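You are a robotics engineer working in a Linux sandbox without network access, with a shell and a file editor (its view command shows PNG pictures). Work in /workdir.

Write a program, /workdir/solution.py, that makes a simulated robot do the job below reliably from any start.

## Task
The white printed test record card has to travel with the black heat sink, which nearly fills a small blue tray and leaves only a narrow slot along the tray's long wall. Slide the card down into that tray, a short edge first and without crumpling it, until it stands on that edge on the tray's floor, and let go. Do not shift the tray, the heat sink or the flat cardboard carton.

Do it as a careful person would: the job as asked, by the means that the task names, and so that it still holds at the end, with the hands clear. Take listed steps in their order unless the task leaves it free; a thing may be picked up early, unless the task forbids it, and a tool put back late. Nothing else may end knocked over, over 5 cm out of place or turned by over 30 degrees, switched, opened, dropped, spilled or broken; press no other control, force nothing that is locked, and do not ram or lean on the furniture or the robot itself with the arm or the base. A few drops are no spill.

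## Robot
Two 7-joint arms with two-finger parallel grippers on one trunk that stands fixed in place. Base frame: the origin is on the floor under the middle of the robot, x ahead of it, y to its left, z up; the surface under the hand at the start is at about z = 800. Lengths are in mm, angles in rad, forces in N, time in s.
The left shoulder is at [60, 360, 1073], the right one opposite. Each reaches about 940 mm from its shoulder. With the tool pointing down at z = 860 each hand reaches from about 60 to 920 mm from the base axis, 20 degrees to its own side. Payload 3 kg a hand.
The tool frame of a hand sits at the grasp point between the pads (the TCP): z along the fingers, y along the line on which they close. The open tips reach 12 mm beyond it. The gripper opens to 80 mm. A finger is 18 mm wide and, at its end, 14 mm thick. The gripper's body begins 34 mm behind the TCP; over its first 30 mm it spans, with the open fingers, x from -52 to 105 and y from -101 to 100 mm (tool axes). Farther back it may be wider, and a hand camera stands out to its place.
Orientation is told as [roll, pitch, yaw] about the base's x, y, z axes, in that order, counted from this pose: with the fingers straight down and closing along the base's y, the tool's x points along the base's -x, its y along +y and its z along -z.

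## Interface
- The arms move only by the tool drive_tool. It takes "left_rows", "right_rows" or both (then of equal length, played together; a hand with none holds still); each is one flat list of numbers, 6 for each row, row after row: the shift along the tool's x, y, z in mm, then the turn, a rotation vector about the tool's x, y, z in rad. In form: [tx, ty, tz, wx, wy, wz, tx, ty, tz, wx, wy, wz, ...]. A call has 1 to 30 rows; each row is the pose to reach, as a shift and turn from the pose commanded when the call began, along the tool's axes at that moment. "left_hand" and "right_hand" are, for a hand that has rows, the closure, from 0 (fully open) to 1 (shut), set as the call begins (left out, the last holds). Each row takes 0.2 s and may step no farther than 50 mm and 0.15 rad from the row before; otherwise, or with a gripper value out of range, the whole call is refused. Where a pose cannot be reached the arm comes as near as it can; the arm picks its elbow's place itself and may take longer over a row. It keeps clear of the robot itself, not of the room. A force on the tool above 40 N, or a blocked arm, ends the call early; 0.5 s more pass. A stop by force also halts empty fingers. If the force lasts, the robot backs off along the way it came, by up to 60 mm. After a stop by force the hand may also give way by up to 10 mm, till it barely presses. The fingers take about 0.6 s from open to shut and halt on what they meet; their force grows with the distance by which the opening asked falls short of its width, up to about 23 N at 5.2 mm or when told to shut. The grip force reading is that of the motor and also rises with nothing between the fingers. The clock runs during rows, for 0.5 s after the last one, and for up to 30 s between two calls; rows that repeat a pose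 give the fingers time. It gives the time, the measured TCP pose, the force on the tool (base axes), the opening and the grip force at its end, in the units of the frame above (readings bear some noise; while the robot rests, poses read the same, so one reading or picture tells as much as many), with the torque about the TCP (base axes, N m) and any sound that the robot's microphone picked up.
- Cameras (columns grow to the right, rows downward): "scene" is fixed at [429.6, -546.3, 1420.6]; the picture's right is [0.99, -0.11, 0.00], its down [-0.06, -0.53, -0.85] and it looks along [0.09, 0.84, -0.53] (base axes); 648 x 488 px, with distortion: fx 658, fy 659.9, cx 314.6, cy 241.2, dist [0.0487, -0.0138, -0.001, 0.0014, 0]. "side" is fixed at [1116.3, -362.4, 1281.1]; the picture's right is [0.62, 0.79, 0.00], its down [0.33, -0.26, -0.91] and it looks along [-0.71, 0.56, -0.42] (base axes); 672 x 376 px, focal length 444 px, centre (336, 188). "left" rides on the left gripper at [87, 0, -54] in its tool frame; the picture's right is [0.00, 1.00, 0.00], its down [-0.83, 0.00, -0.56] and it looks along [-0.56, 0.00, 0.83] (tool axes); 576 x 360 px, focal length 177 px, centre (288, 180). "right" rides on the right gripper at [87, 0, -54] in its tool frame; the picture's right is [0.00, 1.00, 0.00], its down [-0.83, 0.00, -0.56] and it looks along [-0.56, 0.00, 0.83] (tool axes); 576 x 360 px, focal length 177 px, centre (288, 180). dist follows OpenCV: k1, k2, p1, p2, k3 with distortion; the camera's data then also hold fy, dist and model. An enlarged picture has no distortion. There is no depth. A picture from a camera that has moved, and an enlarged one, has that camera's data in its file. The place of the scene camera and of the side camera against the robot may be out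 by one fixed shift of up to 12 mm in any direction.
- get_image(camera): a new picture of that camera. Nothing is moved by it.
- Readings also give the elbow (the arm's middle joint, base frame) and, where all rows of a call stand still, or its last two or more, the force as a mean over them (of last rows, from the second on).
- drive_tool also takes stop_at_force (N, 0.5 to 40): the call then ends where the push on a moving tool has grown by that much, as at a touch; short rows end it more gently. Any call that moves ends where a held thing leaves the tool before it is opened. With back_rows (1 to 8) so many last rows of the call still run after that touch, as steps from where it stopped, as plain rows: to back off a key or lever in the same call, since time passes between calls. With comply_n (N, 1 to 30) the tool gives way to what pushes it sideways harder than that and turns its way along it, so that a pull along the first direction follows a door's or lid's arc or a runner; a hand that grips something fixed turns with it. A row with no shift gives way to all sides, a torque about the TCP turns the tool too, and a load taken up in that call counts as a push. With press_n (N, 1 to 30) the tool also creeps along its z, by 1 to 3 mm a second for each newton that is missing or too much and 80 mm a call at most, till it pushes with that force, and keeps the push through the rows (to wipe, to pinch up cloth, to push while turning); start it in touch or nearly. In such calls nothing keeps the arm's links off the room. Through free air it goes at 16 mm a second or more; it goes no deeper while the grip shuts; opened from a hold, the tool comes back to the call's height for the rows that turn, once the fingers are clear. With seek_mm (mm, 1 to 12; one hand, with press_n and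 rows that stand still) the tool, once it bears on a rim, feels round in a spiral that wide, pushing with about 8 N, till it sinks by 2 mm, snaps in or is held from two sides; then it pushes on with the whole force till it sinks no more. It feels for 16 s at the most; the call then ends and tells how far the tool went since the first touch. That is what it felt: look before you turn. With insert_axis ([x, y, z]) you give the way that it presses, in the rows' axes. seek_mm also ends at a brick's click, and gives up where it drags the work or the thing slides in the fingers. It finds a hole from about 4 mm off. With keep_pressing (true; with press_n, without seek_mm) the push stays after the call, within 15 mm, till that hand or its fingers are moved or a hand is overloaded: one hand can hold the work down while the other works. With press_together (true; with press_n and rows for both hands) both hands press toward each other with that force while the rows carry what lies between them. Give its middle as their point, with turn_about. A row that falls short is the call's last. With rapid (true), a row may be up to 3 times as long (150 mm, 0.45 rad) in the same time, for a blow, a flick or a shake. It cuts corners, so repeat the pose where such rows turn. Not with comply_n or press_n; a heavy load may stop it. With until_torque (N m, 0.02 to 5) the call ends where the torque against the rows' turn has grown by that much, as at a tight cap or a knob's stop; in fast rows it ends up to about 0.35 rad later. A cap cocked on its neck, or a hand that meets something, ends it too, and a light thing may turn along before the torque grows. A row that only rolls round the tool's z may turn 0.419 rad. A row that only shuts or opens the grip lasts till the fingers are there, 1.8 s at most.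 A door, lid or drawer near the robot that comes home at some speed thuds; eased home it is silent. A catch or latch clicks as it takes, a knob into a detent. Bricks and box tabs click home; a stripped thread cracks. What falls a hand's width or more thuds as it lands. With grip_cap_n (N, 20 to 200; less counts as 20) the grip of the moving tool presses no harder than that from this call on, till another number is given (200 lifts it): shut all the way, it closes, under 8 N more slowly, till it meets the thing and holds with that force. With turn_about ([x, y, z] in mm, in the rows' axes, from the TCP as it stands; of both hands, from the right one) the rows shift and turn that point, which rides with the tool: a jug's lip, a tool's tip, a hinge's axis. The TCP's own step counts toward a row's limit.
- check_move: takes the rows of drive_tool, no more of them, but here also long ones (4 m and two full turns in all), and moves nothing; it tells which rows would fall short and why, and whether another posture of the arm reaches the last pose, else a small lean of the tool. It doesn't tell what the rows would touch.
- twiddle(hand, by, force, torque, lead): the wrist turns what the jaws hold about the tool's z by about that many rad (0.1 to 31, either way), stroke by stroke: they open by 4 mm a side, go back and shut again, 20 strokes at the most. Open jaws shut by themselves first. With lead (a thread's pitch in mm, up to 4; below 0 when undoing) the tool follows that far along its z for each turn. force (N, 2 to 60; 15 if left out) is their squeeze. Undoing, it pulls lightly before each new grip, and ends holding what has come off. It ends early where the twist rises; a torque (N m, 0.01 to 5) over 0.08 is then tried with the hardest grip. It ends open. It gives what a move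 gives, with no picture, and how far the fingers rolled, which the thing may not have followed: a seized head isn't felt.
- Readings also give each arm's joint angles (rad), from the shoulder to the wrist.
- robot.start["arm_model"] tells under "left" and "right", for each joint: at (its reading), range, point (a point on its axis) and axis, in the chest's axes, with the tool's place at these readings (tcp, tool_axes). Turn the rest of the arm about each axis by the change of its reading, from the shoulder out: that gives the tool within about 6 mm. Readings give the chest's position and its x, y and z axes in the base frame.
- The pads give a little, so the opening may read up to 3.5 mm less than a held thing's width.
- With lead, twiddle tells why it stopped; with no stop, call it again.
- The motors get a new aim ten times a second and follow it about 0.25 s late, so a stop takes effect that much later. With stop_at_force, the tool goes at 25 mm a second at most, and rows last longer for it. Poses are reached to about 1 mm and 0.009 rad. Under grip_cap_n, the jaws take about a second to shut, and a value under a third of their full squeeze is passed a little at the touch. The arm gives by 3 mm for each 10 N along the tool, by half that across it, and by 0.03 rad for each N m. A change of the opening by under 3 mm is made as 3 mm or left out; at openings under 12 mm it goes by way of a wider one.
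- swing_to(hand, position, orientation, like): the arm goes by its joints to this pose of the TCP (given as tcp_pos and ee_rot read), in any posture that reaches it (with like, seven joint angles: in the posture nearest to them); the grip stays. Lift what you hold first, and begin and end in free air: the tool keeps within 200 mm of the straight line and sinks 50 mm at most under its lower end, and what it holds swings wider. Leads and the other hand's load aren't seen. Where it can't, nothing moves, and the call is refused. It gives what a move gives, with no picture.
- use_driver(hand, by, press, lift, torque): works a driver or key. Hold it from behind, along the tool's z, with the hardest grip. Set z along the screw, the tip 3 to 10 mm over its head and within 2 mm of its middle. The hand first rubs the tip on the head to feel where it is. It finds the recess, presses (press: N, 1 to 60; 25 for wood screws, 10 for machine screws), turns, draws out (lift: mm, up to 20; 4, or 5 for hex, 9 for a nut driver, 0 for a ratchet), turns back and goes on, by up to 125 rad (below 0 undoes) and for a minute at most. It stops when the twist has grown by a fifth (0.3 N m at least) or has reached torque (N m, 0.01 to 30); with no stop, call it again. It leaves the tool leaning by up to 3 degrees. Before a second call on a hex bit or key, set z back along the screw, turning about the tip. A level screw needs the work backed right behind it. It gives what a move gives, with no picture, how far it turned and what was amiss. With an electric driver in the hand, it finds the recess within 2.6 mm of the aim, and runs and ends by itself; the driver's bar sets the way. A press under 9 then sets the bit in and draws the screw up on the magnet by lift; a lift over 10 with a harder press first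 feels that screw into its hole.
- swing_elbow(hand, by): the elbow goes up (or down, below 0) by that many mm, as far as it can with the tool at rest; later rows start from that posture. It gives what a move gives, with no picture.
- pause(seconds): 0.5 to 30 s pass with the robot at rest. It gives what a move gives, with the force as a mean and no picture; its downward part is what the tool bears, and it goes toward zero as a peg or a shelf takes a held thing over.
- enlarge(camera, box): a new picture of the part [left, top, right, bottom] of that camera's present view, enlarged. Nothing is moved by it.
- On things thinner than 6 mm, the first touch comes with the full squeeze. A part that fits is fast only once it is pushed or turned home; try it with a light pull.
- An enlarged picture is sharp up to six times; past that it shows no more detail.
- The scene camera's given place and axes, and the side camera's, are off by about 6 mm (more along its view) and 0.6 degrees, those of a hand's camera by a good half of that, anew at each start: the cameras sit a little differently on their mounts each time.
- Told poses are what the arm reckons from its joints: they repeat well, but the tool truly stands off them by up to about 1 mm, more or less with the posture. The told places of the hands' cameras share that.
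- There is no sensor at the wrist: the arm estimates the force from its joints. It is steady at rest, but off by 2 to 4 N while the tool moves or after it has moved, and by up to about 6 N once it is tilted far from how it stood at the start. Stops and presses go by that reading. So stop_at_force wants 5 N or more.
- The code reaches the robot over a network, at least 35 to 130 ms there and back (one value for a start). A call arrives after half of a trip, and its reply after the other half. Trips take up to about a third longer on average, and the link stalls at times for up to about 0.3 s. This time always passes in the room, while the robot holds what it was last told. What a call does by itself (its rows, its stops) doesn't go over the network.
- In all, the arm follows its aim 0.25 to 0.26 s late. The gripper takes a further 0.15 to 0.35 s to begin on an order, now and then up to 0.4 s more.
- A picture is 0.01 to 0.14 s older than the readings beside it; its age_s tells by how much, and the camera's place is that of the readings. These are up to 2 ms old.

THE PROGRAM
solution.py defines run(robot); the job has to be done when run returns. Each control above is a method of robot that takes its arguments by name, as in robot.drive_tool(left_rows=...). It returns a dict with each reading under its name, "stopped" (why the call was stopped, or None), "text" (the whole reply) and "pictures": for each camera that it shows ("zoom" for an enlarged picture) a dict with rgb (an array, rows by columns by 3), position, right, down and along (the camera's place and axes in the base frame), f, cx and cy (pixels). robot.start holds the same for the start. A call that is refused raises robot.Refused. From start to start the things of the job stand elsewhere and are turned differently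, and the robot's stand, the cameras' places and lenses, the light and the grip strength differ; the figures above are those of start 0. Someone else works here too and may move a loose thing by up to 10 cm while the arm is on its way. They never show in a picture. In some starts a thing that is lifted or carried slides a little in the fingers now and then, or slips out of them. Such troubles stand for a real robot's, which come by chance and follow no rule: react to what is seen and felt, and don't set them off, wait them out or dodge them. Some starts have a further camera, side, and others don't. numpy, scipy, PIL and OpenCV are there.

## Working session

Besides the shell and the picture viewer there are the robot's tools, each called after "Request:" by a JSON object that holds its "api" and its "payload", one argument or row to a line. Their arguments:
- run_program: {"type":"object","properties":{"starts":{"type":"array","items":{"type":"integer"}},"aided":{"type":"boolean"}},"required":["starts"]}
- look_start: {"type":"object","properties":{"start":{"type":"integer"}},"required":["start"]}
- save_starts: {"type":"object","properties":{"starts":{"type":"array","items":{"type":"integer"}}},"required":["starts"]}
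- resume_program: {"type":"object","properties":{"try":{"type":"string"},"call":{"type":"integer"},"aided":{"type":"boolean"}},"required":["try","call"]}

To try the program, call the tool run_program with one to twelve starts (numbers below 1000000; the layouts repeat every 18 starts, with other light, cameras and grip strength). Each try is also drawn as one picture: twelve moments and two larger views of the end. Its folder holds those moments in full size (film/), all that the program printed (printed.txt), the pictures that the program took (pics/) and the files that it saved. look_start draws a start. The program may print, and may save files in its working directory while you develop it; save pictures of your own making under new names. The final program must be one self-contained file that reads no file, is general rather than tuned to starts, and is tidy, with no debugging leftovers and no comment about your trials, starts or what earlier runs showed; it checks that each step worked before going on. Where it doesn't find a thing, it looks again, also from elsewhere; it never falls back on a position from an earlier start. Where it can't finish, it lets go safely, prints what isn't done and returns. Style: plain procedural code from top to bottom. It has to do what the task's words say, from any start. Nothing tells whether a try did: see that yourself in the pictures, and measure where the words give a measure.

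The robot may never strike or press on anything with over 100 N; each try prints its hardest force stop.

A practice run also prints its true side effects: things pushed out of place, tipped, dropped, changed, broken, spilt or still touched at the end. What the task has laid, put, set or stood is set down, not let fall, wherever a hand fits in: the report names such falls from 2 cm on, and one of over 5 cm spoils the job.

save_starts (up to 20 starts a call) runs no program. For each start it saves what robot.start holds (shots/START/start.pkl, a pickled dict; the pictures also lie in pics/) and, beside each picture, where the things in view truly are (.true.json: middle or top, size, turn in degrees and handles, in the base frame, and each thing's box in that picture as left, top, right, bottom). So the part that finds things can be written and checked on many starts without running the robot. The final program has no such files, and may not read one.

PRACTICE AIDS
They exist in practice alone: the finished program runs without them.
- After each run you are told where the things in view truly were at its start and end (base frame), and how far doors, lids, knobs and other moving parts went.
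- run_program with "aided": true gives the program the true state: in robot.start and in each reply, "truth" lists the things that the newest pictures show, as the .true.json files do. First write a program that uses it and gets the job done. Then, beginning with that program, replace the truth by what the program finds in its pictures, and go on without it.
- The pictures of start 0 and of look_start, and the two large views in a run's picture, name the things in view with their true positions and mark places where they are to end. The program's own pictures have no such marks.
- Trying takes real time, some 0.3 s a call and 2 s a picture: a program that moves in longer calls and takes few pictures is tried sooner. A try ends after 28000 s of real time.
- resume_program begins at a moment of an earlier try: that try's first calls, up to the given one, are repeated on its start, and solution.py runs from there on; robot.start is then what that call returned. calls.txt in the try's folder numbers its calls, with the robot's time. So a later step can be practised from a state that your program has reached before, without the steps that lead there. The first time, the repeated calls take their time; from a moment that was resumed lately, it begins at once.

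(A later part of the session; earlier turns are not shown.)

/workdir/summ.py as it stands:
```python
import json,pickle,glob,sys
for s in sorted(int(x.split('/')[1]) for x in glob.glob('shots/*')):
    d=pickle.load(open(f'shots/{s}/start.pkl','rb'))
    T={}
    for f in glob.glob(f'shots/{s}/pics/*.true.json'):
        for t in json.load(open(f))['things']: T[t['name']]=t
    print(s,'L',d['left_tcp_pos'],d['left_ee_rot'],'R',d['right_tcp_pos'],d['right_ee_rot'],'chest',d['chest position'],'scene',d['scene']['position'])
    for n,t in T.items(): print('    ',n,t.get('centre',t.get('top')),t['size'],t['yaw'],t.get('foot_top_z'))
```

View /workdir/pics/m_scene0.png

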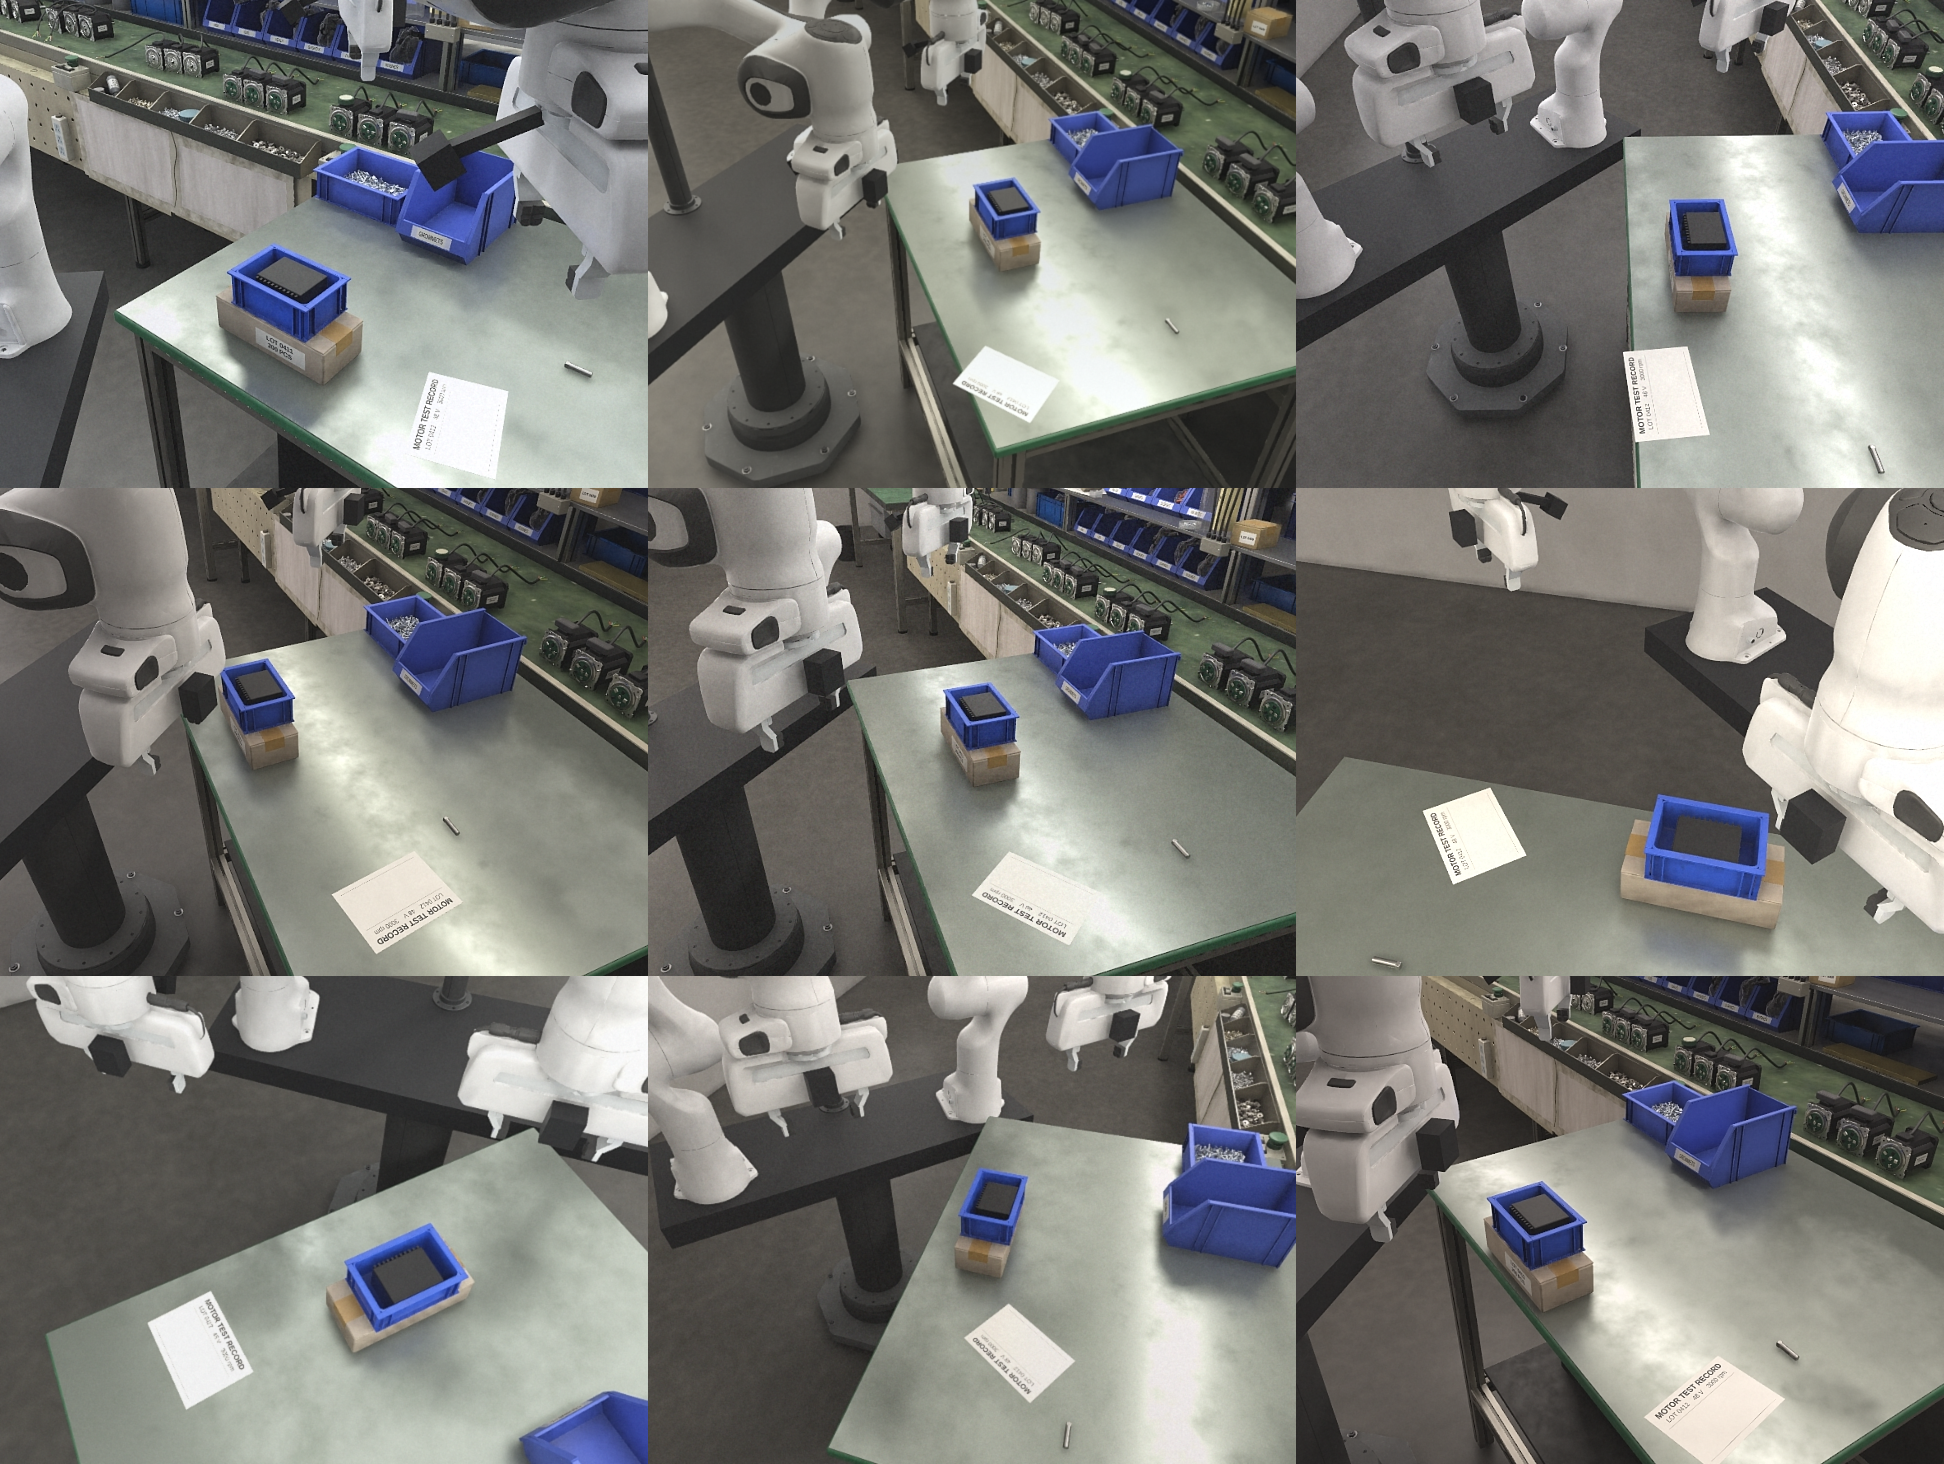

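View /workdir/pics/m_scene1.png

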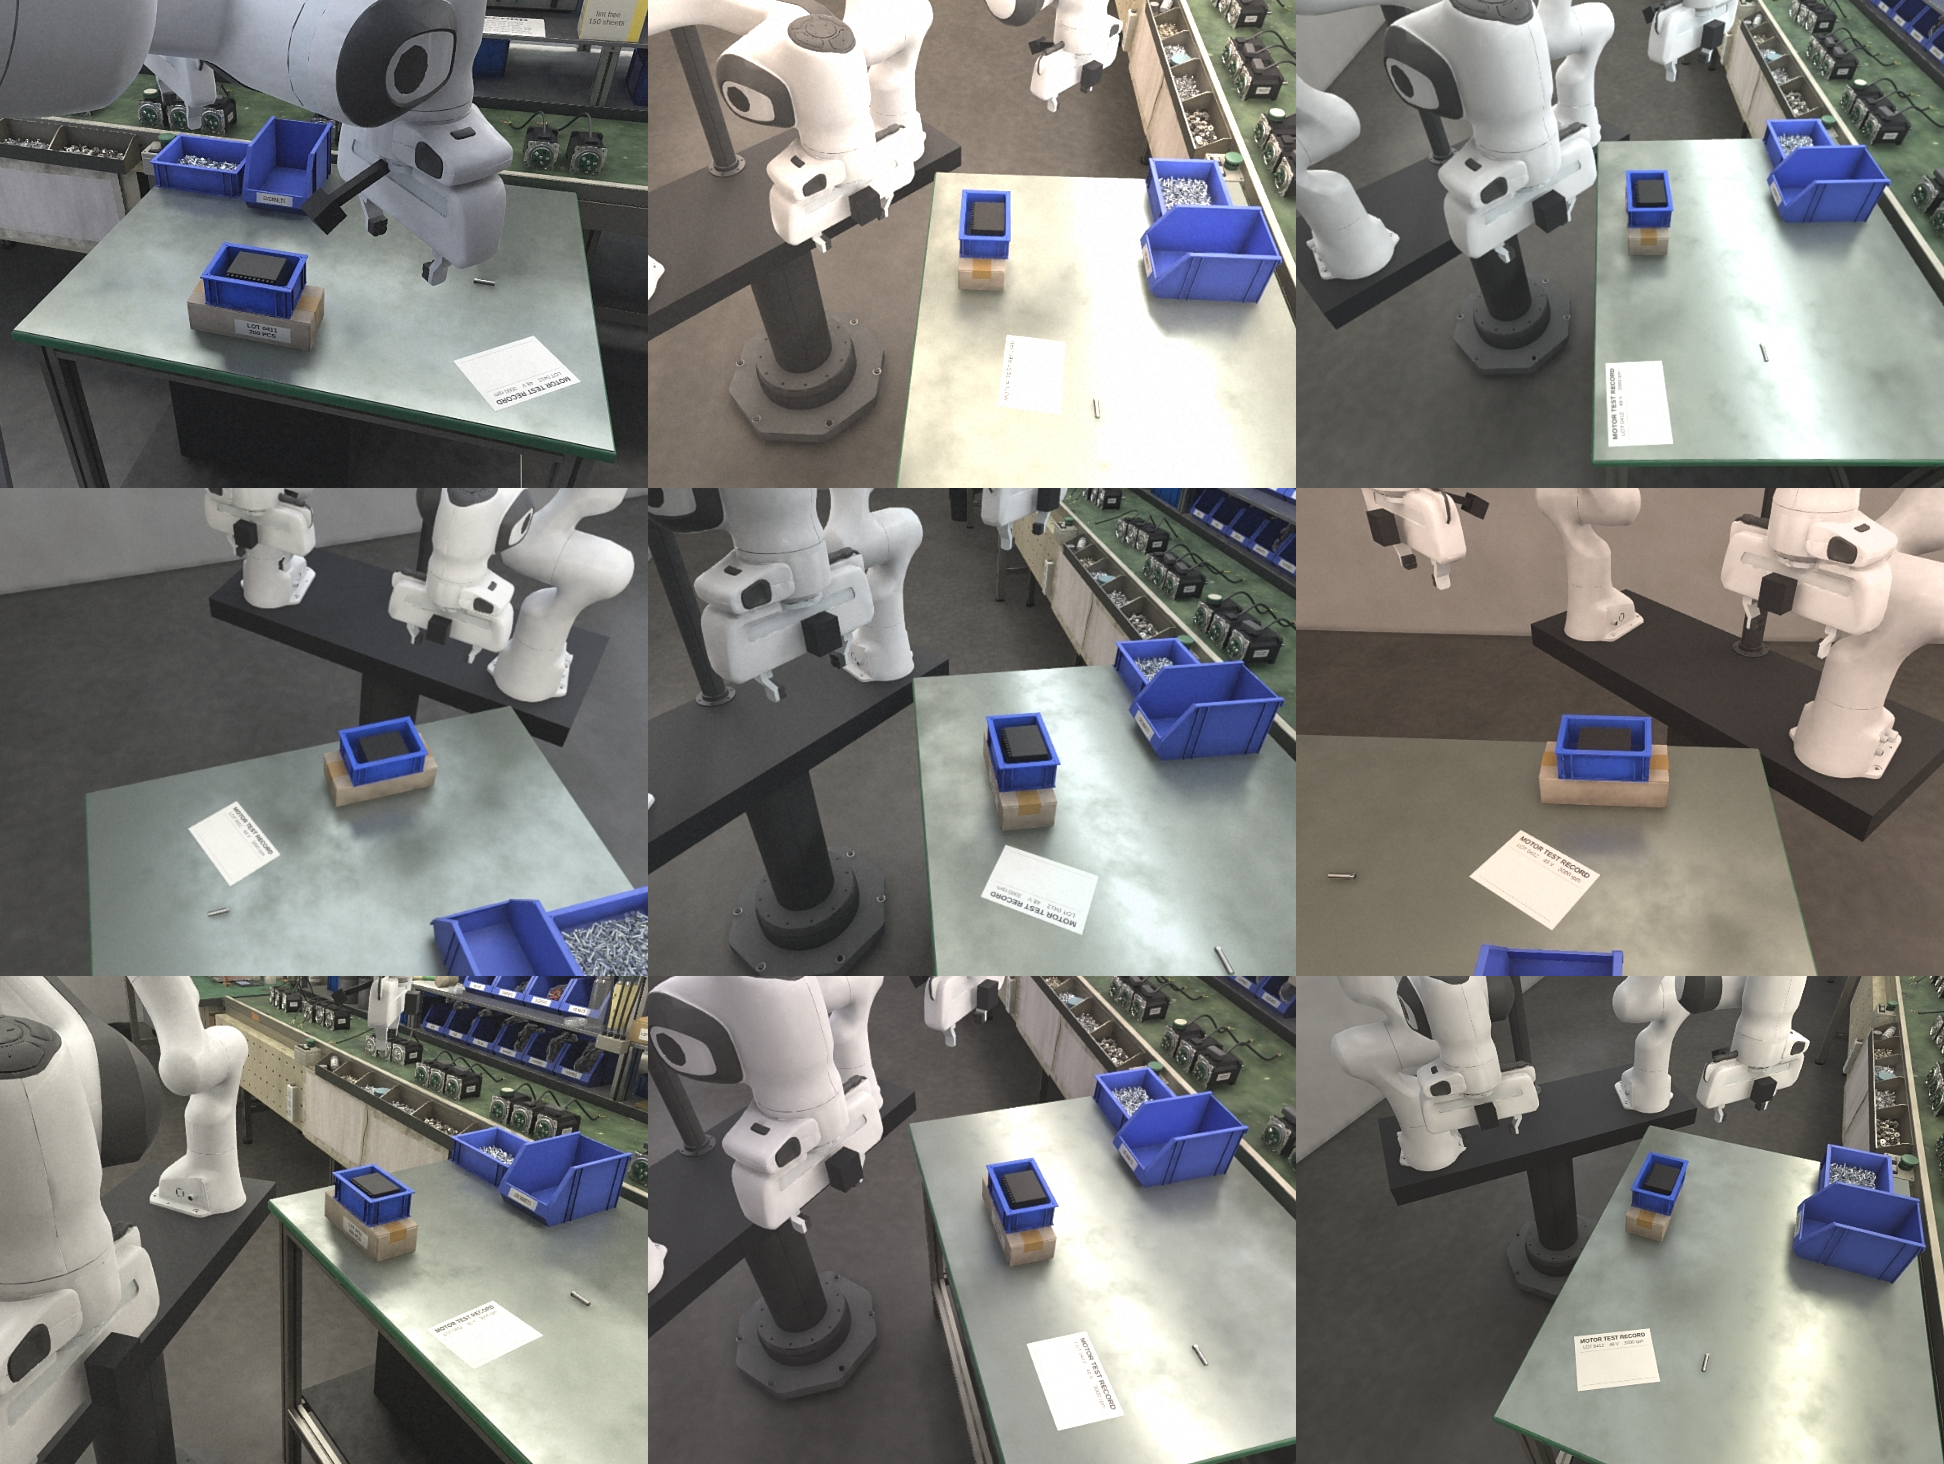

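```bash
cd /workdir; sed -i "s/d\['scene'\]/d['pictures']['scene']/" summ.py; python3 summ.py
```

```text
0 L [594.6, 329.2, 1167.7] [0.0, 0.0, 0.002] R [649.5, -165.0, 1181.2] [0.0, 0.0, 0.0] chest [-0.1, -0.0, 1072.9] scene [ 429.6 -546.3 1420.6]
     test record card [682.0, 21.0, 800.0] [148.0, 105.0, 0.0] 64.0 [800.0, 800.0]
     small box [483.0, 200.0, 862.0] [122.0, 78.0] -45.0 None
     heat sink [488.0, 205.0, 885.0] [80.0, 60.0, 46.0] -45.0 [862.0, 908.0]
     small blue tray [483.0, 200.0, 885.0] [142.0, 98.0, 54.0] -45.0 [858.0, 912.0]
     flat carton [481.0, 198.0, 829.0] [200.0, 90.0, 58.0] -45.0 [800.0, 858.0]
     parts bin [813.0, 467.0, 863.0] [140.0, 210.0, 125.0] -45.0 [800.0, 925.0]
1 L [524.4, 163.9, 1123.7] [0.0, 0.0, 0.0] R [572.0, -252.9, 1093.3] [0.0, 0.0, 0.0] chest [0.0, 0.1, 1073.1] scene [1094.7 -916.1 1654.5]
     test record card [815.0, -213.0, 800.0] [148.0, 105.0, 0.0] 174.0 [800.0, 800.0]
     small box [648.0, 153.0, 862.0] [122.0, 78.0] -45.0 None
     heat sink [653.0, 158.0, 885.0] [80.0, 60.0, 46.0] -45.0 [862.0, 908.0]
     small blue tray [648.0, 153.0, 885.0] [142.0, 98.0, 54.0] -45.0 [858.0, 912.0]
     flat carton [646.0, 151.0, 829.0] [200.0, 90.0, 58.0] -45.0 [800.0, 858.0]
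2 L [564.2, 266.6, 1146.2] [-0.002, 0.004, 0.0] R [486.9, -195.7, 1166.3] [0.0, -0.002, 0.002] chest [0.1, -0.1, 1073.0] scene [ 980.7 -456.2 1500.8]
     test record card [749.0, -105.0, 800.0] [148.0, 105.0, 0.0] 141.0 [800.0, 800.0]
     small box [629.0, 125.0, 862.0] [122.0, 78.0] -45.0 None
     heat sink [634.0, 130.0, 885.0] [80.0, 60.0, 46.0] -45.0 [862.0, 908.0]
     small blue tray [629.0, 125.0, 885.0] [142.0, 98.0, 54.0] -45.0 [858.0, 912.0]
     flat carton [627.0, 123.0, 829.0] [200.0, 90.0, 58.0] -45.0 [800.0, 858.0]
3 L [573.0, 230.1, 1141.2] [0.0, 0.0, 0.002] R [557.8, -212.5, 1084.1] [0.0, 0.0, 0.0] chest [0.0, 0.1, 1072.9] scene [ 887.2 -608.1 1482.1]
     test record card [811.0, -122.0, 800.0] [148.0, 105.0, 0.0] -127.0 [800.0, 800.0]
     small box [469.0, 144.0, 862.0] [122.0, 78.0] -45.0 None
     heat sink [474.0, 149.0, 885.0] [80.0, 60.0, 46.0] -45.0 [862.0, 908.0]
     small blue tray [469.0, 144.0, 885.0] [142.0, 98.0, 54.0] -45.0 [858.0, 912.0]
     flat carton [467.0, 142.0, 829.0] [200.0, 90.0, 58.0] -45.0 [800.0, 858.0]
     parts bin [778.0, 432.0, 863.0] [140.0, 210.0, 125.0] -45.0 [800.0, 925.0]
4 L [505.7, 249.6, 1122.5] [0.0, 0.0, 0.0] R [623.1, -287.9, 1102.5] [0.0, 0.0, -0.002] chest [0.1, 0.1, 1073.0] scene [1018.7 -680.5 1406.8]
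     test record card [861.0, -142.0, 800.0] [148.0, 105.0, 0.0] 172.0 [800.0, 800.0]
     small box [639.0, 144.0, 862.0] [122.0, 78.0] -45.0 None
     heat sink [644.0, 149.0, 885.0] [80.0, 60.0, 46.0] -45.0 [862.0, 908.0]
     small blue tray [639.0, 144.0, 885.0] [142.0, 98.0, 54.0] -45.0 [858.0, 912.0]
     flat carton [637.0, 142.0, 829.0] [200.0, 90.0, 58.0] -45.0 [800.0, 858.0]
5 L [583.2, 363.7, 1118.1] [0.0, 0.0, 0.0] R [592.3, -254.2, 1104.2] [0.0, 0.0, 0.0] chest [-0.0, -0.2, 1073.1] scene [ 905.8  547.2 1538.3]
     test record card [742.0, -84.0, 800.0] [148.0, 105.0, 0.0] -94.0 [800.0, 800.0]
     small box [521.0, 162.0, 862.0] [122.0, 78.0] -45.0 None
     heat sink [526.0, 167.0, 885.0] [80.0, 60.0, 46.0] -45.0 [862.0, 908.0]
     small blue tray [521.0, 162.0, 885.0] [142.0, 98.0, 54.0] -45.0 [858.0, 912.0]
     flat carton [519.0, 160.0, 829.0] [200.0, 90.0, 58.0] -45.0 [800.0, 858.0]
     parts bin [813.0, 467.0, 863.0] [140.0, 210.0, 125.0] -45.0 [800.0, 925.0]
     blue screw tray [686.0, 615.0, 831.0] [200.0, 150.0, 62.0] -45.0 [800.0, 862.0]
6 L [574.2, 179.2, 1157.3] [0.0, 0.0, 0.0] R [585.6, -304.9, 1111.9] [0.0, 0.002, 0.002] chest [-0.0, 0.2, 1073.0] scene [1039.3   81.7 1645.7]
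     test record card [803.0, -186.0, 800.0] [148.0, 105.0, 0.0] 49.0 [800.0, 800.0]
     small box [640.0, 75.0, 862.0] [122.0, 78.0] -45.0 None
     heat sink [645.0, 80.0, 885.0] [80.0, 60.0, 46.0] -45.0 [862.0, 908.0]
     small blue tray [640.0, 75.0, 885.0] [142.0, 98.0, 54.0] -45.0 [858.0, 912.0]
     flat carton [638.0, 72.0, 829.0] [200.0, 90.0, 58.0] -45.0 [800.0, 858.0]
7 L [580.0, 291.4, 1137.9] [0.0, 0.0, 0.0] R [562.2, -166.5, 1149.0] [0.0, 0.0, 0.002] chest [0.1, -0.0, 1073.1] scene [1157.3 -270.5 1509.3]
     test record card [817.0, 12.0, 800.0] [148.0, 105.0, 0.0] -167.0 [800.0, 800.0]
     small box [578.0, 105.0, 862.0] [122.0, 78.0] -45.0 None
     heat sink [583.0, 110.0, 885.0] [80.0, 60.0, 46.0] -45.0 [862.0, 908.0]
     small blue tray [578.0, 105.0, 885.0] [142.0, 98.0, 54.0] -45.0 [858.0, 912.0]
     flat carton [576.0, 103.0, 829.0] [200.0, 90.0, 58.0] -45.0 [800.0, 858.0]
     parts bin [778.0, 502.0, 863.0] [140.0, 210.0, 125.0] -45.0 [800.0, 925.0]
8 L [542.7, 205.6, 1149.6] [0.0, 0.0, -0.002] R [531.1, -262.5, 1115.4] [0.0, 0.0, 0.0] chest [-0.0, -0.0, 1073.0] scene [ 828.4 -751.2 1444.2]
     test record card [845.0, -175.0, 800.0] [148.0, 105.0, 0.0] 57.0 [800.0, 800.0]
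     small box [546.0, 51.0, 862.0] [122.0, 78.0] -45.0 None
     heat sink [551.0, 56.0, 885.0] [80.0, 60.0, 46.0] -45.0 [862.0, 908.0]
     small blue tray [546.0, 51.0, 885.0] [142.0, 98.0, 54.0] -45.0 [858.0, 912.0]
     flat carton [544.0, 49.0, 829.0] [200.0, 90.0, 58.0] -45.0 [800.0, 858.0]
9 L [512.4, 216.7, 1143.2] [-0.002, 0.0, 0.002] R [582.4, -213.2, 1139.9] [0.0, -0.002, 0.0] chest [0.2, 0.1, 1073.0] scene [ 240.  -620.3 1492. ]
     test record card [849.0, -175.0, 800.0] [148.0, 105.0, 0.0] 172.0 [800.0, 800.0]
     small box [568.0, 115.0, 862.0] [122.0, 78.0] -45.0 None
     heat sink [573.0, 120.0, 885.0] [80.0, 60.0, 46.0] -45.0 [862.0, 908.0]
     small blue tray [568.0, 115.0, 885.0] [142.0, 98.0, 54.0] -45.0 [858.0, 912.0]
     flat carton [566.0, 113.0, 829.0] [200.0, 90.0, 58.0] -45.0 [800.0, 858.0]
10 L [518.0, 454.5, 1079.8] [0.0, -0.002, 0.002] R [609.8, -112.5, 1158.9] [0.0, 0.0, 0.0] chest [-0.2, -0.0, 1073.1] scene [1197.4 -444.8 1780.6]
     test record card [791.0, 94.0, 800.0] [148.0, 105.0, 0.0] 129.0 [800.0, 800.0]
     small box [525.0, 229.0, 862.0] [122.0, 78.0] -45.0 None
     heat sink [530.0, 234.0, 885.0] [80.0, 60.0, 46.0] -45.0 [862.0, 908.0]
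     small blue tray [525.0, 229.0, 885.0] [142.0, 98.0, 54.0] -45.0 [858.0, 912.0]
     flat carton [522.0, 227.0, 829.0] [200.0, 90.0, 58.0] -45.0 [800.0, 858.0]
     blue screw tray [721.0, 651.0, 831.0] [200.0, 150.0, 62.0] -45.0 [800.0, 862.0]
     parts bin [848.0, 502.0, 863.0] [140.0, 210.0, 125.0] -45.0 [800.0, 925.0]
11 L [550.5, 219.0, 1182.8] [0.002, 0.003, 0.0] R [652.3, -231.9, 1142.9] [0.002, 0.0, 0.001] chest [-0.0, 0.1, 1073.1] scene [1024.1 -469.2 1556.8]
     test record card [805.0, -185.0, 800.0] [148.0, 105.0, 0.0] 137.0 [800.0, 800.0]
     small box [526.0, 157.0, 862.0] [122.0, 78.0] -45.0 None
     heat sink [531.0, 162.0, 885.0] [80.0, 60.0, 46.0] -45.0 [862.0, 908.0]
     small blue tray [526.0, 157.0, 885.0] [142.0, 98.0, 54.0] -45.0 [858.0, 912.0]
     flat carton [524.0, 155.0, 829.0] [200.0, 90.0, 58.0] -45.0 [800.0, 858.0]
12 L [448.7, 259.4, 1090.5] [0.0, 0.0, 0.002] R [478.4, -83.1, 1174.2] [0.001, 0.0, -0.002] chest [0.1, -0.1, 1073.1] scene [1306.7  510.5 1817.9]
     test record card [805.0, 40.0, 800.0] [148.0, 105.0, 0.0] 66.0 [800.0, 800.0]
     heat sink [552.0, 212.0, 885.0] [80.0, 60.0, 46.0] -45.0 [862.0, 908.0]
     small blue tray [547.0, 207.0, 885.0] [142.0, 98.0, 54.0] -45.0 [858.0, 912.0]
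     flat carton [544.0, 205.0, 829.0] [200.0, 90.0, 58.0] -45.0 [800.0, 858.0]
13 L [496.9, 302.7, 1179.8] [0.0, 0.0, 0.0] R [499.4, -163.2, 1131.4] [0.0, 0.0, 0.0] chest [-0.1, -0.0, 1073.1] scene [ 985.9 -484.9 1466.3]
     test record card [769.0, -25.0, 800.0] [148.0, 105.0, 0.0] -166.0 [800.0, 800.0]
     small box [625.0, 130.0, 862.0] [122.0, 78.0] -45.0 None
     heat sink [630.0, 135.0, 885.0] [80.0, 60.0, 46.0] -45.0 [862.0, 908.0]
     small blue tray [625.0, 130.0, 885.0] [142.0, 98.0, 54.0] -45.0 [858.0, 912.0]
     flat carton [623.0, 128.0, 829.0] [200.0, 90.0, 58.0] -45.0 [800.0, 858.0]
14 L [353.6, 377.9, 1104.1] [0.0, 0.0, 0.0] R [628.7, -31.7, 1141.8] [0.0, 0.0, 0.0] chest [-0.1, -0.0, 1073.0] scene [ 949.5  699.1 1421.2]
     test record card [684.0, 257.0, 800.0] [148.0, 105.0, 0.0] 103.0 [800.0, 800.0]
     small box [494.0, 190.0, 862.0] [122.0, 78.0] -45.0 None
     heat sink [499.0, 195.0, 885.0] [80.0, 60.0, 46.0] -45.0 [862.0, 908.0]
     small blue tray [494.0, 190.0, 885.0] [142.0, 98.0, 54.0] -45.0 [858.0, 912.0]
     flat carton [491.0, 187.0, 829.0] [200.0, 90.0, 58.0] -45.0 [800.0, 858.0]
     steel pin [880.0, 81.0, 804.0] [36.0, 8.0, 8.0] -45.0 [800.0, 808.0]
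15 L [444.9, 349.2, 1154.5] [0.0, 0.0, 0.002] R [410.7, -590.2, 1077.8] [0.0, 0.002, 0.002] chest [-0.0, 0.0, 1072.9] scene [ 685.7 -865.9 1444.2]
     test record card [700.0, -22.0, 800.0] [148.0, 105.0, 0.0] 50.0 [800.0, 800.0]
     small box [460.0, 224.0, 862.0] [122.0, 78.0] -45.0 None
     heat sink [465.0, 229.0, 885.0] [80.0, 60.0, 46.0] -45.0 [862.0, 908.0]
     small blue tray [460.0, 224.0, 885.0] [142.0, 98.0, 54.0] -45.0 [858.0, 912.0]
     flat carton [457.0, 222.0, 829.0] [200.0, 90.0, 58.0] -45.0 [800.0, 858.0]
16 L [523.5, 193.3, 1150.4] [0.0, 0.0, 0.0] R [591.9, -248.3, 1133.3] [0.0, 0.0, 0.001] chest [0.0, -0.0, 1072.9] scene [ 994.3 -561.3 1577.1]
     test record card [914.0, -129.0, 800.0] [148.0, 105.0, 0.0] -45.0 [800.0, 800.0]
     small box [686.0, 121.0, 862.0] [122.0, 78.0] -45.0 None
     heat sink [691.0, 126.0, 885.0] [80.0, 60.0, 46.0] -45.0 [862.0, 908.0]
     small blue tray [686.0, 121.0, 885.0] [142.0, 98.0, 54.0] -45.0 [858.0, 912.0]
     flat carton [684.0, 118.0, 829.0] [200.0, 90.0, 58.0] -45.0 [800.0, 858.0]
17 L [645.5, 230.0, 1095.7] [0.0, 0.0, 0.0] R [501.5, -236.0, 1079.9] [0.0, 0.002, -0.001] chest [0.1, -0.0, 1073.0] scene [1221.7 -302.6 1575.9]
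     test record card [883.0, -145.0, 800.0] [148.0, 105.0, 0.0] 73.0 [800.0, 800.0]
     small box [573.0, 110.0, 862.0] [122.0, 78.0] -45.0 None
     heat sink [578.0, 115.0, 885.0] [80.0, 60.0, 46.0] -45.0 [862.0, 908.0]
     small blue tray [573.0, 110.0, 885.0] [142.0, 98.0, 54.0] -45.0 [858.0, 912.0]
     flat carton [571.0, 108.0, 829.0] [200.0, 90.0, 58.0] -45.0 [800.0, 858.0]
     parts bin [849.0, 431.0, 863.0] [140.0, 210.0, 125.0] -45.0 [800.0, 925.0]
```

View /workdir/pics/m_right0.png

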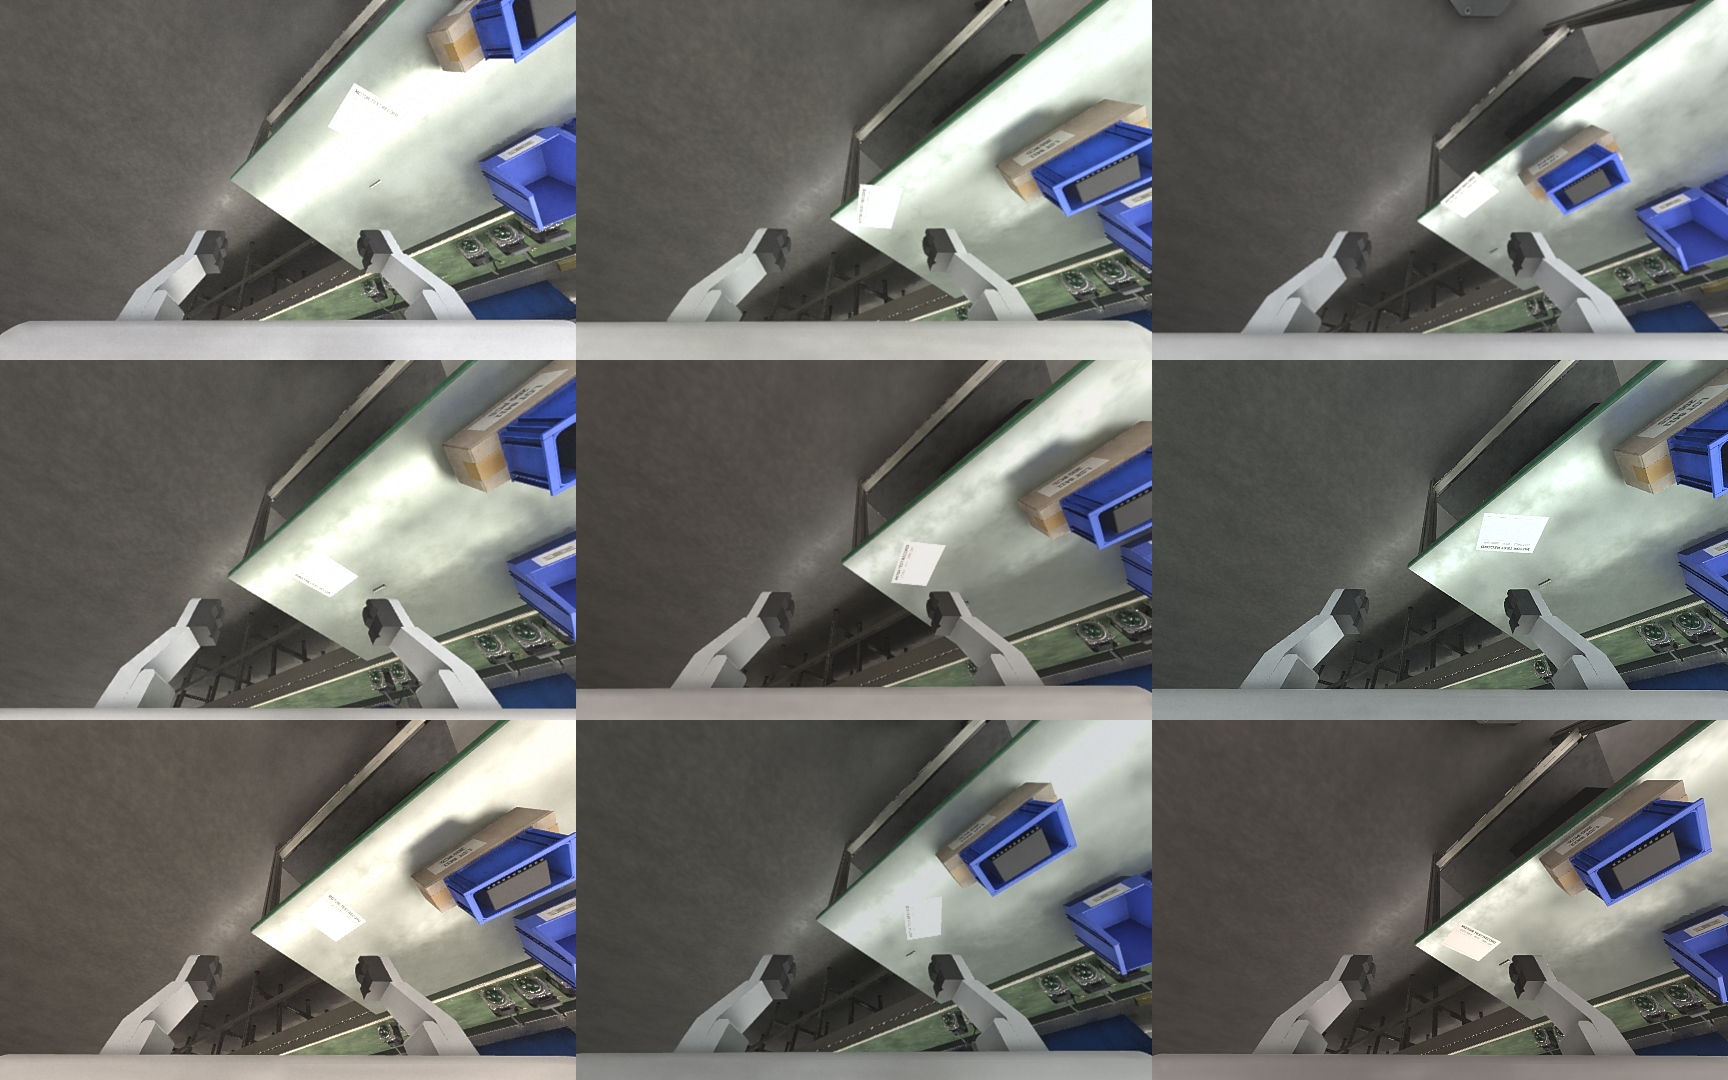

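View /workdir/pics/m_left1.png

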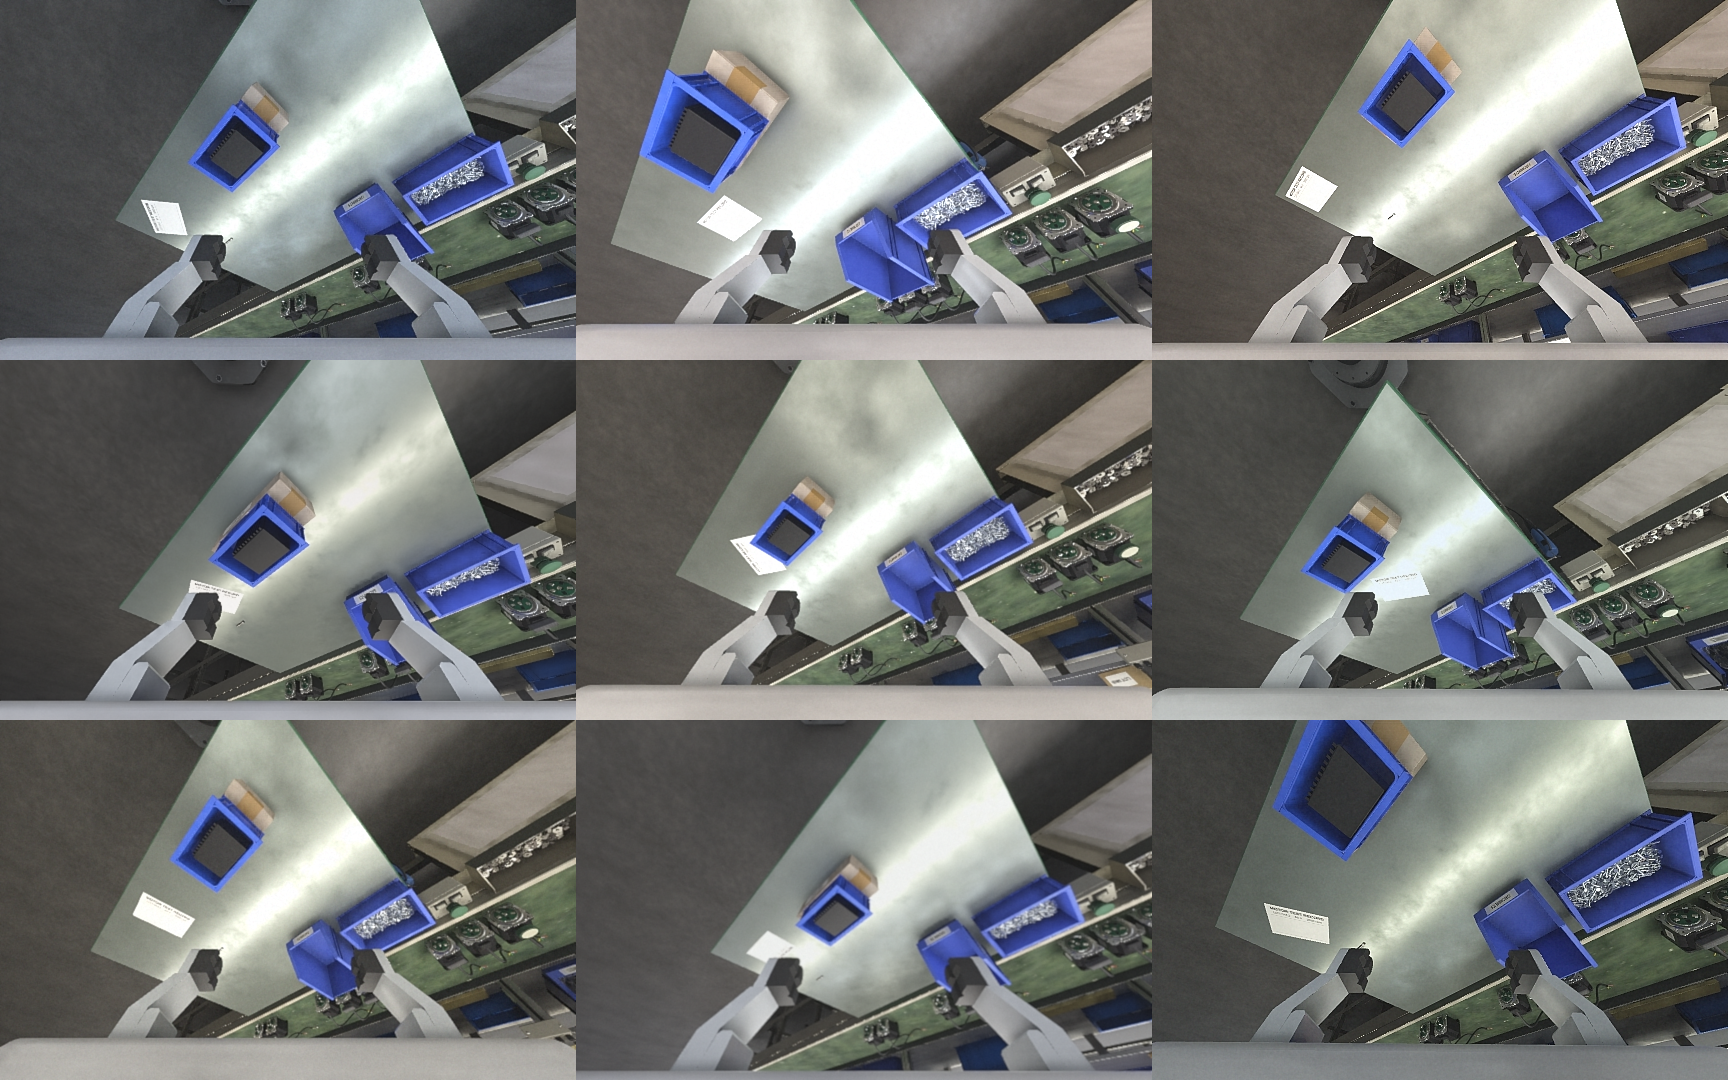

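```bash
cd /workdir; cat > dev.py <<'E'
import json,pickle,glob,numpy as np,cv2
from PIL import Image
def load(s): return pickle.load(open(f'/workdir/shots/{s}/start.pkl','rb'))
def truth(s):
    T={}
    for f in glob.glob(f'/workdir/shots/{s}/pics/*.true.json'):
        for t in json.load(open(f))['things']: T[t['name']]=t
    return T
def loadpic(png):
    p=json.load(open(png[:-4]+'.json'))
    p={k:(np.array(v) if isinstance(v,list) else v) for k,v in p.items()}
    p['rgb']=np.array(Image.open(png).convert('RGB'))
    return p
def project(p,P):
    d=np.asarray(P,float)-p['position']
    z=d@p['along']; x=d@p['right']/z; y=d@p['down']/z
    if 'dist' in p:
        k1,k2,p1,p2,k3=p['dist']; r2=x*x+y*y; g=1+r2*(k1+r2*(k2+r2*k3))
        x,y=x*g+2*p1*x*y+p2*(r2+2*x*x), y*g+p1*(r2+2*y*y)+2*p2*x*y
    return np.stack([p['cx']+p['f']*x,p['cy']+p.get('fy',p['f'])*y],-1),z
U=np.array([1,-1,0])/2**.5; V=np.array([1,1,0])/2**.5
def ortho(p,z=800,u=(-150,900),v=(250,1100),s=2):
    uu,vv=np.meshgrid(np.arange(*u,s),np.arange(*v,s)[::-1])
    P=uu[...,None]*U+vv[...,None]*V+[0,0,z]
    px,d=project(p,P); px[d<=0]=-9
    return cv2.remap(p['rgb'],(px[...,0]-.5).astype('f4'),(px[...,1]-.5).astype('f4'),cv2.INTER_LINEAR)
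def montage(ims,n,path):
    h=max(i.shape[0] for i in ims); w=max(i.shape[1] for i in ims)
    M=np.zeros((h*((len(ims)+n-1)//n),w*n,3),'u1')
    for k,i in enumerate(ims): M[k//n*h:k//n*h+i.shape[0],k%n*w:k%n*w+i.shape[1]]=i
    Image.fromarray(M).save(path)
E
python3 - <<'E'
from dev import *
ims=[]
for s in range(18):
    d=load(s); T=truth(s); c=np.array(T['test record card']['centre']); t=np.array(T['small blue tray']['centre'])
    print(s,'card uv %.0f %.0f'%(c@U,c@V),'yaw rel v %.0f'%((T['test record card']['yaw']-45+90)%180-90),'tray uv %.0f %.0f'%(t@U,t@V),list(d['pictures']),[ (k,p['f'],p['rgb'].shape[:2],'dist' in p) for k,p in d['pictures'].items()], np.round(d['pictures']['right']['position']-d['right_tcp_pos'],1),d['pictures']['right']['along'],np.round(d['pictures']['left']['position']-d['left_tcp_pos'],1),d['pictures']['left']['along'])
    im=ortho(d['pictures']['left'],s=3).copy()
    for v in (350,400,450): cv2.line(im,(0,(1100-v)//3),(400,(1100-v)//3),(255,0,0),1)
    for u in (0,700,800): cv2.line(im,((u+150)//3,0),((u+150)//3,400),(255,0,0),1)
    ims.append(im)
montage(ims,5,'pics/o.png')
E
```

```text
0 card uv 467 497 yaw rel v 19 tray uv 200 483 ['scene', 'right', 'left', 'side'] [('scene', 658.0, (488, 648), True), ('right', 177.4, (360, 576), False), ('left', 177.4, (360, 576), False), ('side', 443.5, (376, 672), False)] [-86.3   0.4  53.1] [ 5.630e-01  1.000e-04 -8.264e-01] [-86.6  -0.1  53.5] [ 5.630e-01  7.000e-04 -8.265e-01]
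1 card uv 727 426 yaw rel v -51 tray uv 350 566 ['scene', 'right', 'left', 'side'] [('scene', 658.0, (488, 648), True), ('right', 177.4, (360, 576), False), ('left', 177.4, (360, 576), False), ('side', 516.5, (376, 672), False)] [-86.5   0.3  53. ] [ 0.5619  0.0011 -0.8272] [-86.7   0.   54. ] [ 5.625e-01  7.000e-04 -8.268e-01]
2 card uv 604 455 yaw rel v -84 tray uv 356 533 ['scene', 'right', 'left', 'side'] [('scene', 512.4, (488, 648), True), ('right', 177.4, (360, 576), False), ('left', 177.4, (360, 576), False), ('side', 442.6, (376, 672), False)] [-86.8  -0.1  52.8] [ 0.562   0.0014 -0.8271] [-86.4   0.   54.1] [ 5.582e-01 -4.000e-04 -8.298e-01]
3 card uv 660 487 yaw rel v 8 tray uv 230 433 ['scene', 'right', 'left', 'side'] [('scene', 576.7, (488, 648), True), ('right', 177.4, (360, 576), False), ('left', 177.4, (360, 576), False), ('side', 391.8, (376, 672), False)] [-86.3   0.   53.1] [ 5.628e-01  4.000e-04 -8.267e-01] [-86.6   0.1  53.7] [ 5.630e-01  8.000e-04 -8.264e-01]
4 card uv 709 508 yaw rel v -53 tray uv 350 554 ['scene', 'right', 'left', 'side'] [('scene', 573.3, (488, 648), True), ('right', 177.4, (360, 576), False), ('left', 177.4, (360, 576), False), ('side', 516.5, (376, 672), False)] [-86.2   0.1  52.6] [ 5.640e-01 -5.000e-04 -8.258e-01] [-86.6  -0.1  53.7] [ 5.626e-01  5.000e-04 -8.267e-01]
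5 card uv 584 465 yaw rel v 41 tray uv 254 483 ['scene', 'right', 'left', 'side'] [('scene', 658.0, (488, 648), True), ('right', 177.4, (360, 576), False), ('left', 177.4, (360, 576), False), ('side', 516.5, (376, 672), False)] [-87.2  -0.1  53. ] [ 5.626e-01  1.000e-04 -8.267e-01] [-86.8   0.   53.6] [ 0.5626  0.0011 -0.8267]
6 card uv 699 436 yaw rel v 4 tray uv 400 506 ['scene', 'right', 'left', 'side'] [('scene', 595.7, (488, 648), True), ('right', 177.4, (360, 576), False), ('left', 177.4, (360, 576), False), ('side', 468.1, (376, 672), False)] [-86.6  -0.4  53.1] [ 5.619e-01 -6.000e-04 -8.272e-01] [-86.5   0.   53.6] [ 0.5633 -0.0012 -0.8263]
7 card uv 569 586 yaw rel v -32 tray uv 334 483 ['scene', 'right', 'left', 'side'] [('scene', 489.1, (488, 648), True), ('right', 177.4, (360, 576), False), ('left', 177.4, (360, 576), False), ('side', 516.5, (376, 672), False)] [-86.6  -0.2  53.1] [ 0.5616  0.0015 -0.8274] [-85.4  -0.2  51.8] [ 0.5623  0.0015 -0.827 ]
8 card uv 721 474 yaw rel v 12 tray uv 350 422 ['scene', 'right', 'left', 'side'] [('scene', 658.0, (488, 648), True), ('right', 177.4, (360, 576), False), ('left', 177.4, (360, 576), False), ('side', 516.5, (376, 672), False)] [-86.9   0.4  52.8] [ 5.626e-01  7.000e-04 -8.268e-01] [-86.9   0.2  53.9] [ 5.623e-01 -7.000e-04 -8.269e-01]
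9 card uv 724 477 yaw rel v -53 tray uv 320 483 ['scene', 'right', 'left', 'side'] [('scene', 637.5, (488, 648), True), ('right', 177.4, (360, 576), False), ('left', 177.4, (360, 576), False), ('side', 433.4, (376, 672), False)] [-86.8   0.4  52.9] [ 5.640e-01 -6.000e-04 -8.258e-01] [-86.7   0.1  53.3] [ 5.640e-01 -8.000e-04 -8.258e-01]
10 card uv 493 626 yaw rel v 84 tray uv 209 533 ['scene', 'right', 'left', 'side'] [('scene', 658.0, (488, 648), True), ('right', 177.4, (360, 576), False), ('left', 177.4, (360, 576), False), ('side', 516.5, (376, 672), False)] [-86.7  -0.5  52.4] [ 0.5621  0.0016 -0.8271] [-86.7  -0.5  53.9] [ 0.5629  0.0015 -0.8265]
11 card uv 700 438 yaw rel v -88 tray uv 261 483 ['scene', 'right', 'left', 'side'] [('scene', 448.5, (488, 648), True), ('right', 177.4, (360, 576), False), ('left', 177.4, (360, 576), False), ('side', 516.5, (376, 672), False)] [-87.   -0.4  53. ] [ 0.5617  0.0011 -0.8273] [-86.4  -0.2  54.2] [ 5.597e-01  7.000e-04 -8.287e-01]
12 card uv 541 598 yaw rel v 21 tray uv 240 533 ['scene', 'right', 'left', 'side'] [('scene', 658.0, (488, 648), True), ('right', 177.4, (360, 576), False), ('left', 177.4, (360, 576), False), ('side', 516.5, (376, 672), False)] [-87.    0.3  53. ] [ 5.625e-01  6.000e-04 -8.268e-01] [-86.7   0.1  53.9] [ 0.563   0.0009 -0.8265]
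13 card uv 561 526 yaw rel v -31 tray uv 350 534 ['scene', 'right', 'left', 'side'] [('scene', 529.5, (488, 648), True), ('right', 177.4, (360, 576), False), ('left', 177.4, (360, 576), False), ('side', 516.5, (376, 672), False)] [-87.    0.3  52.8] [ 5.614e-01 -7.000e-04 -8.274e-01] [-86.9   0.1  53.8] [ 0.5616 -0.001  -0.8274]
14 card uv 302 665 yaw rel v 58 tray uv 215 484 ['scene', 'right', 'left', 'side'] [('scene', 560.9, (488, 648), True), ('right', 177.4, (360, 576), False), ('left', 177.4, (360, 576), False), ('side', 516.5, (376, 672), False)] [-86.5   0.   52.8] [ 5.615e-01  1.000e-04 -8.275e-01] [-86.5  -0.3  53.5] [ 5.616e-01  8.000e-04 -8.274e-01]
15 card uv 511 479 yaw rel v 5 tray uv 167 484 ['scene', 'right', 'left', 'side'] [('scene', 646.3, (488, 648), True), ('right', 177.4, (360, 576), False), ('left', 177.4, (360, 576), False), ('side', 516.5, (376, 672), False)] [-84.5   0.   50.9] [ 5.609e-01  4.000e-04 -8.278e-01] [-86.6   0.   53.8] [ 5.626e-01  4.000e-04 -8.267e-01]
16 card uv 738 555 yaw rel v -90 tray uv 400 571 ['scene', 'right', 'left', 'side'] [('scene', 531.9, (488, 648), True), ('right', 177.4, (360, 576), False), ('left', 177.4, (360, 576), False), ('side', 516.5, (376, 672), False)] [-86.7  -0.2  52.9] [ 0.5615  0.0029 -0.8275] [-86.8  -0.2  53.8] [ 0.5613  0.003  -0.8276]
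17 card uv 727 522 yaw rel v 28 tray uv 327 483 ['scene', 'right', 'left', 'side'] [('scene', 438.7, (488, 648), True), ('right', 177.4, (360, 576), False), ('left', 177.4, (360, 576), False), ('side', 516.5, (376, 672), False)] [-86.5   0.4  53.4] [ 0.5605 -0.0022 -0.8281] [-86.7   0.   53.9] [ 5.622e-01 -8.000e-04 -8.270e-01]
```

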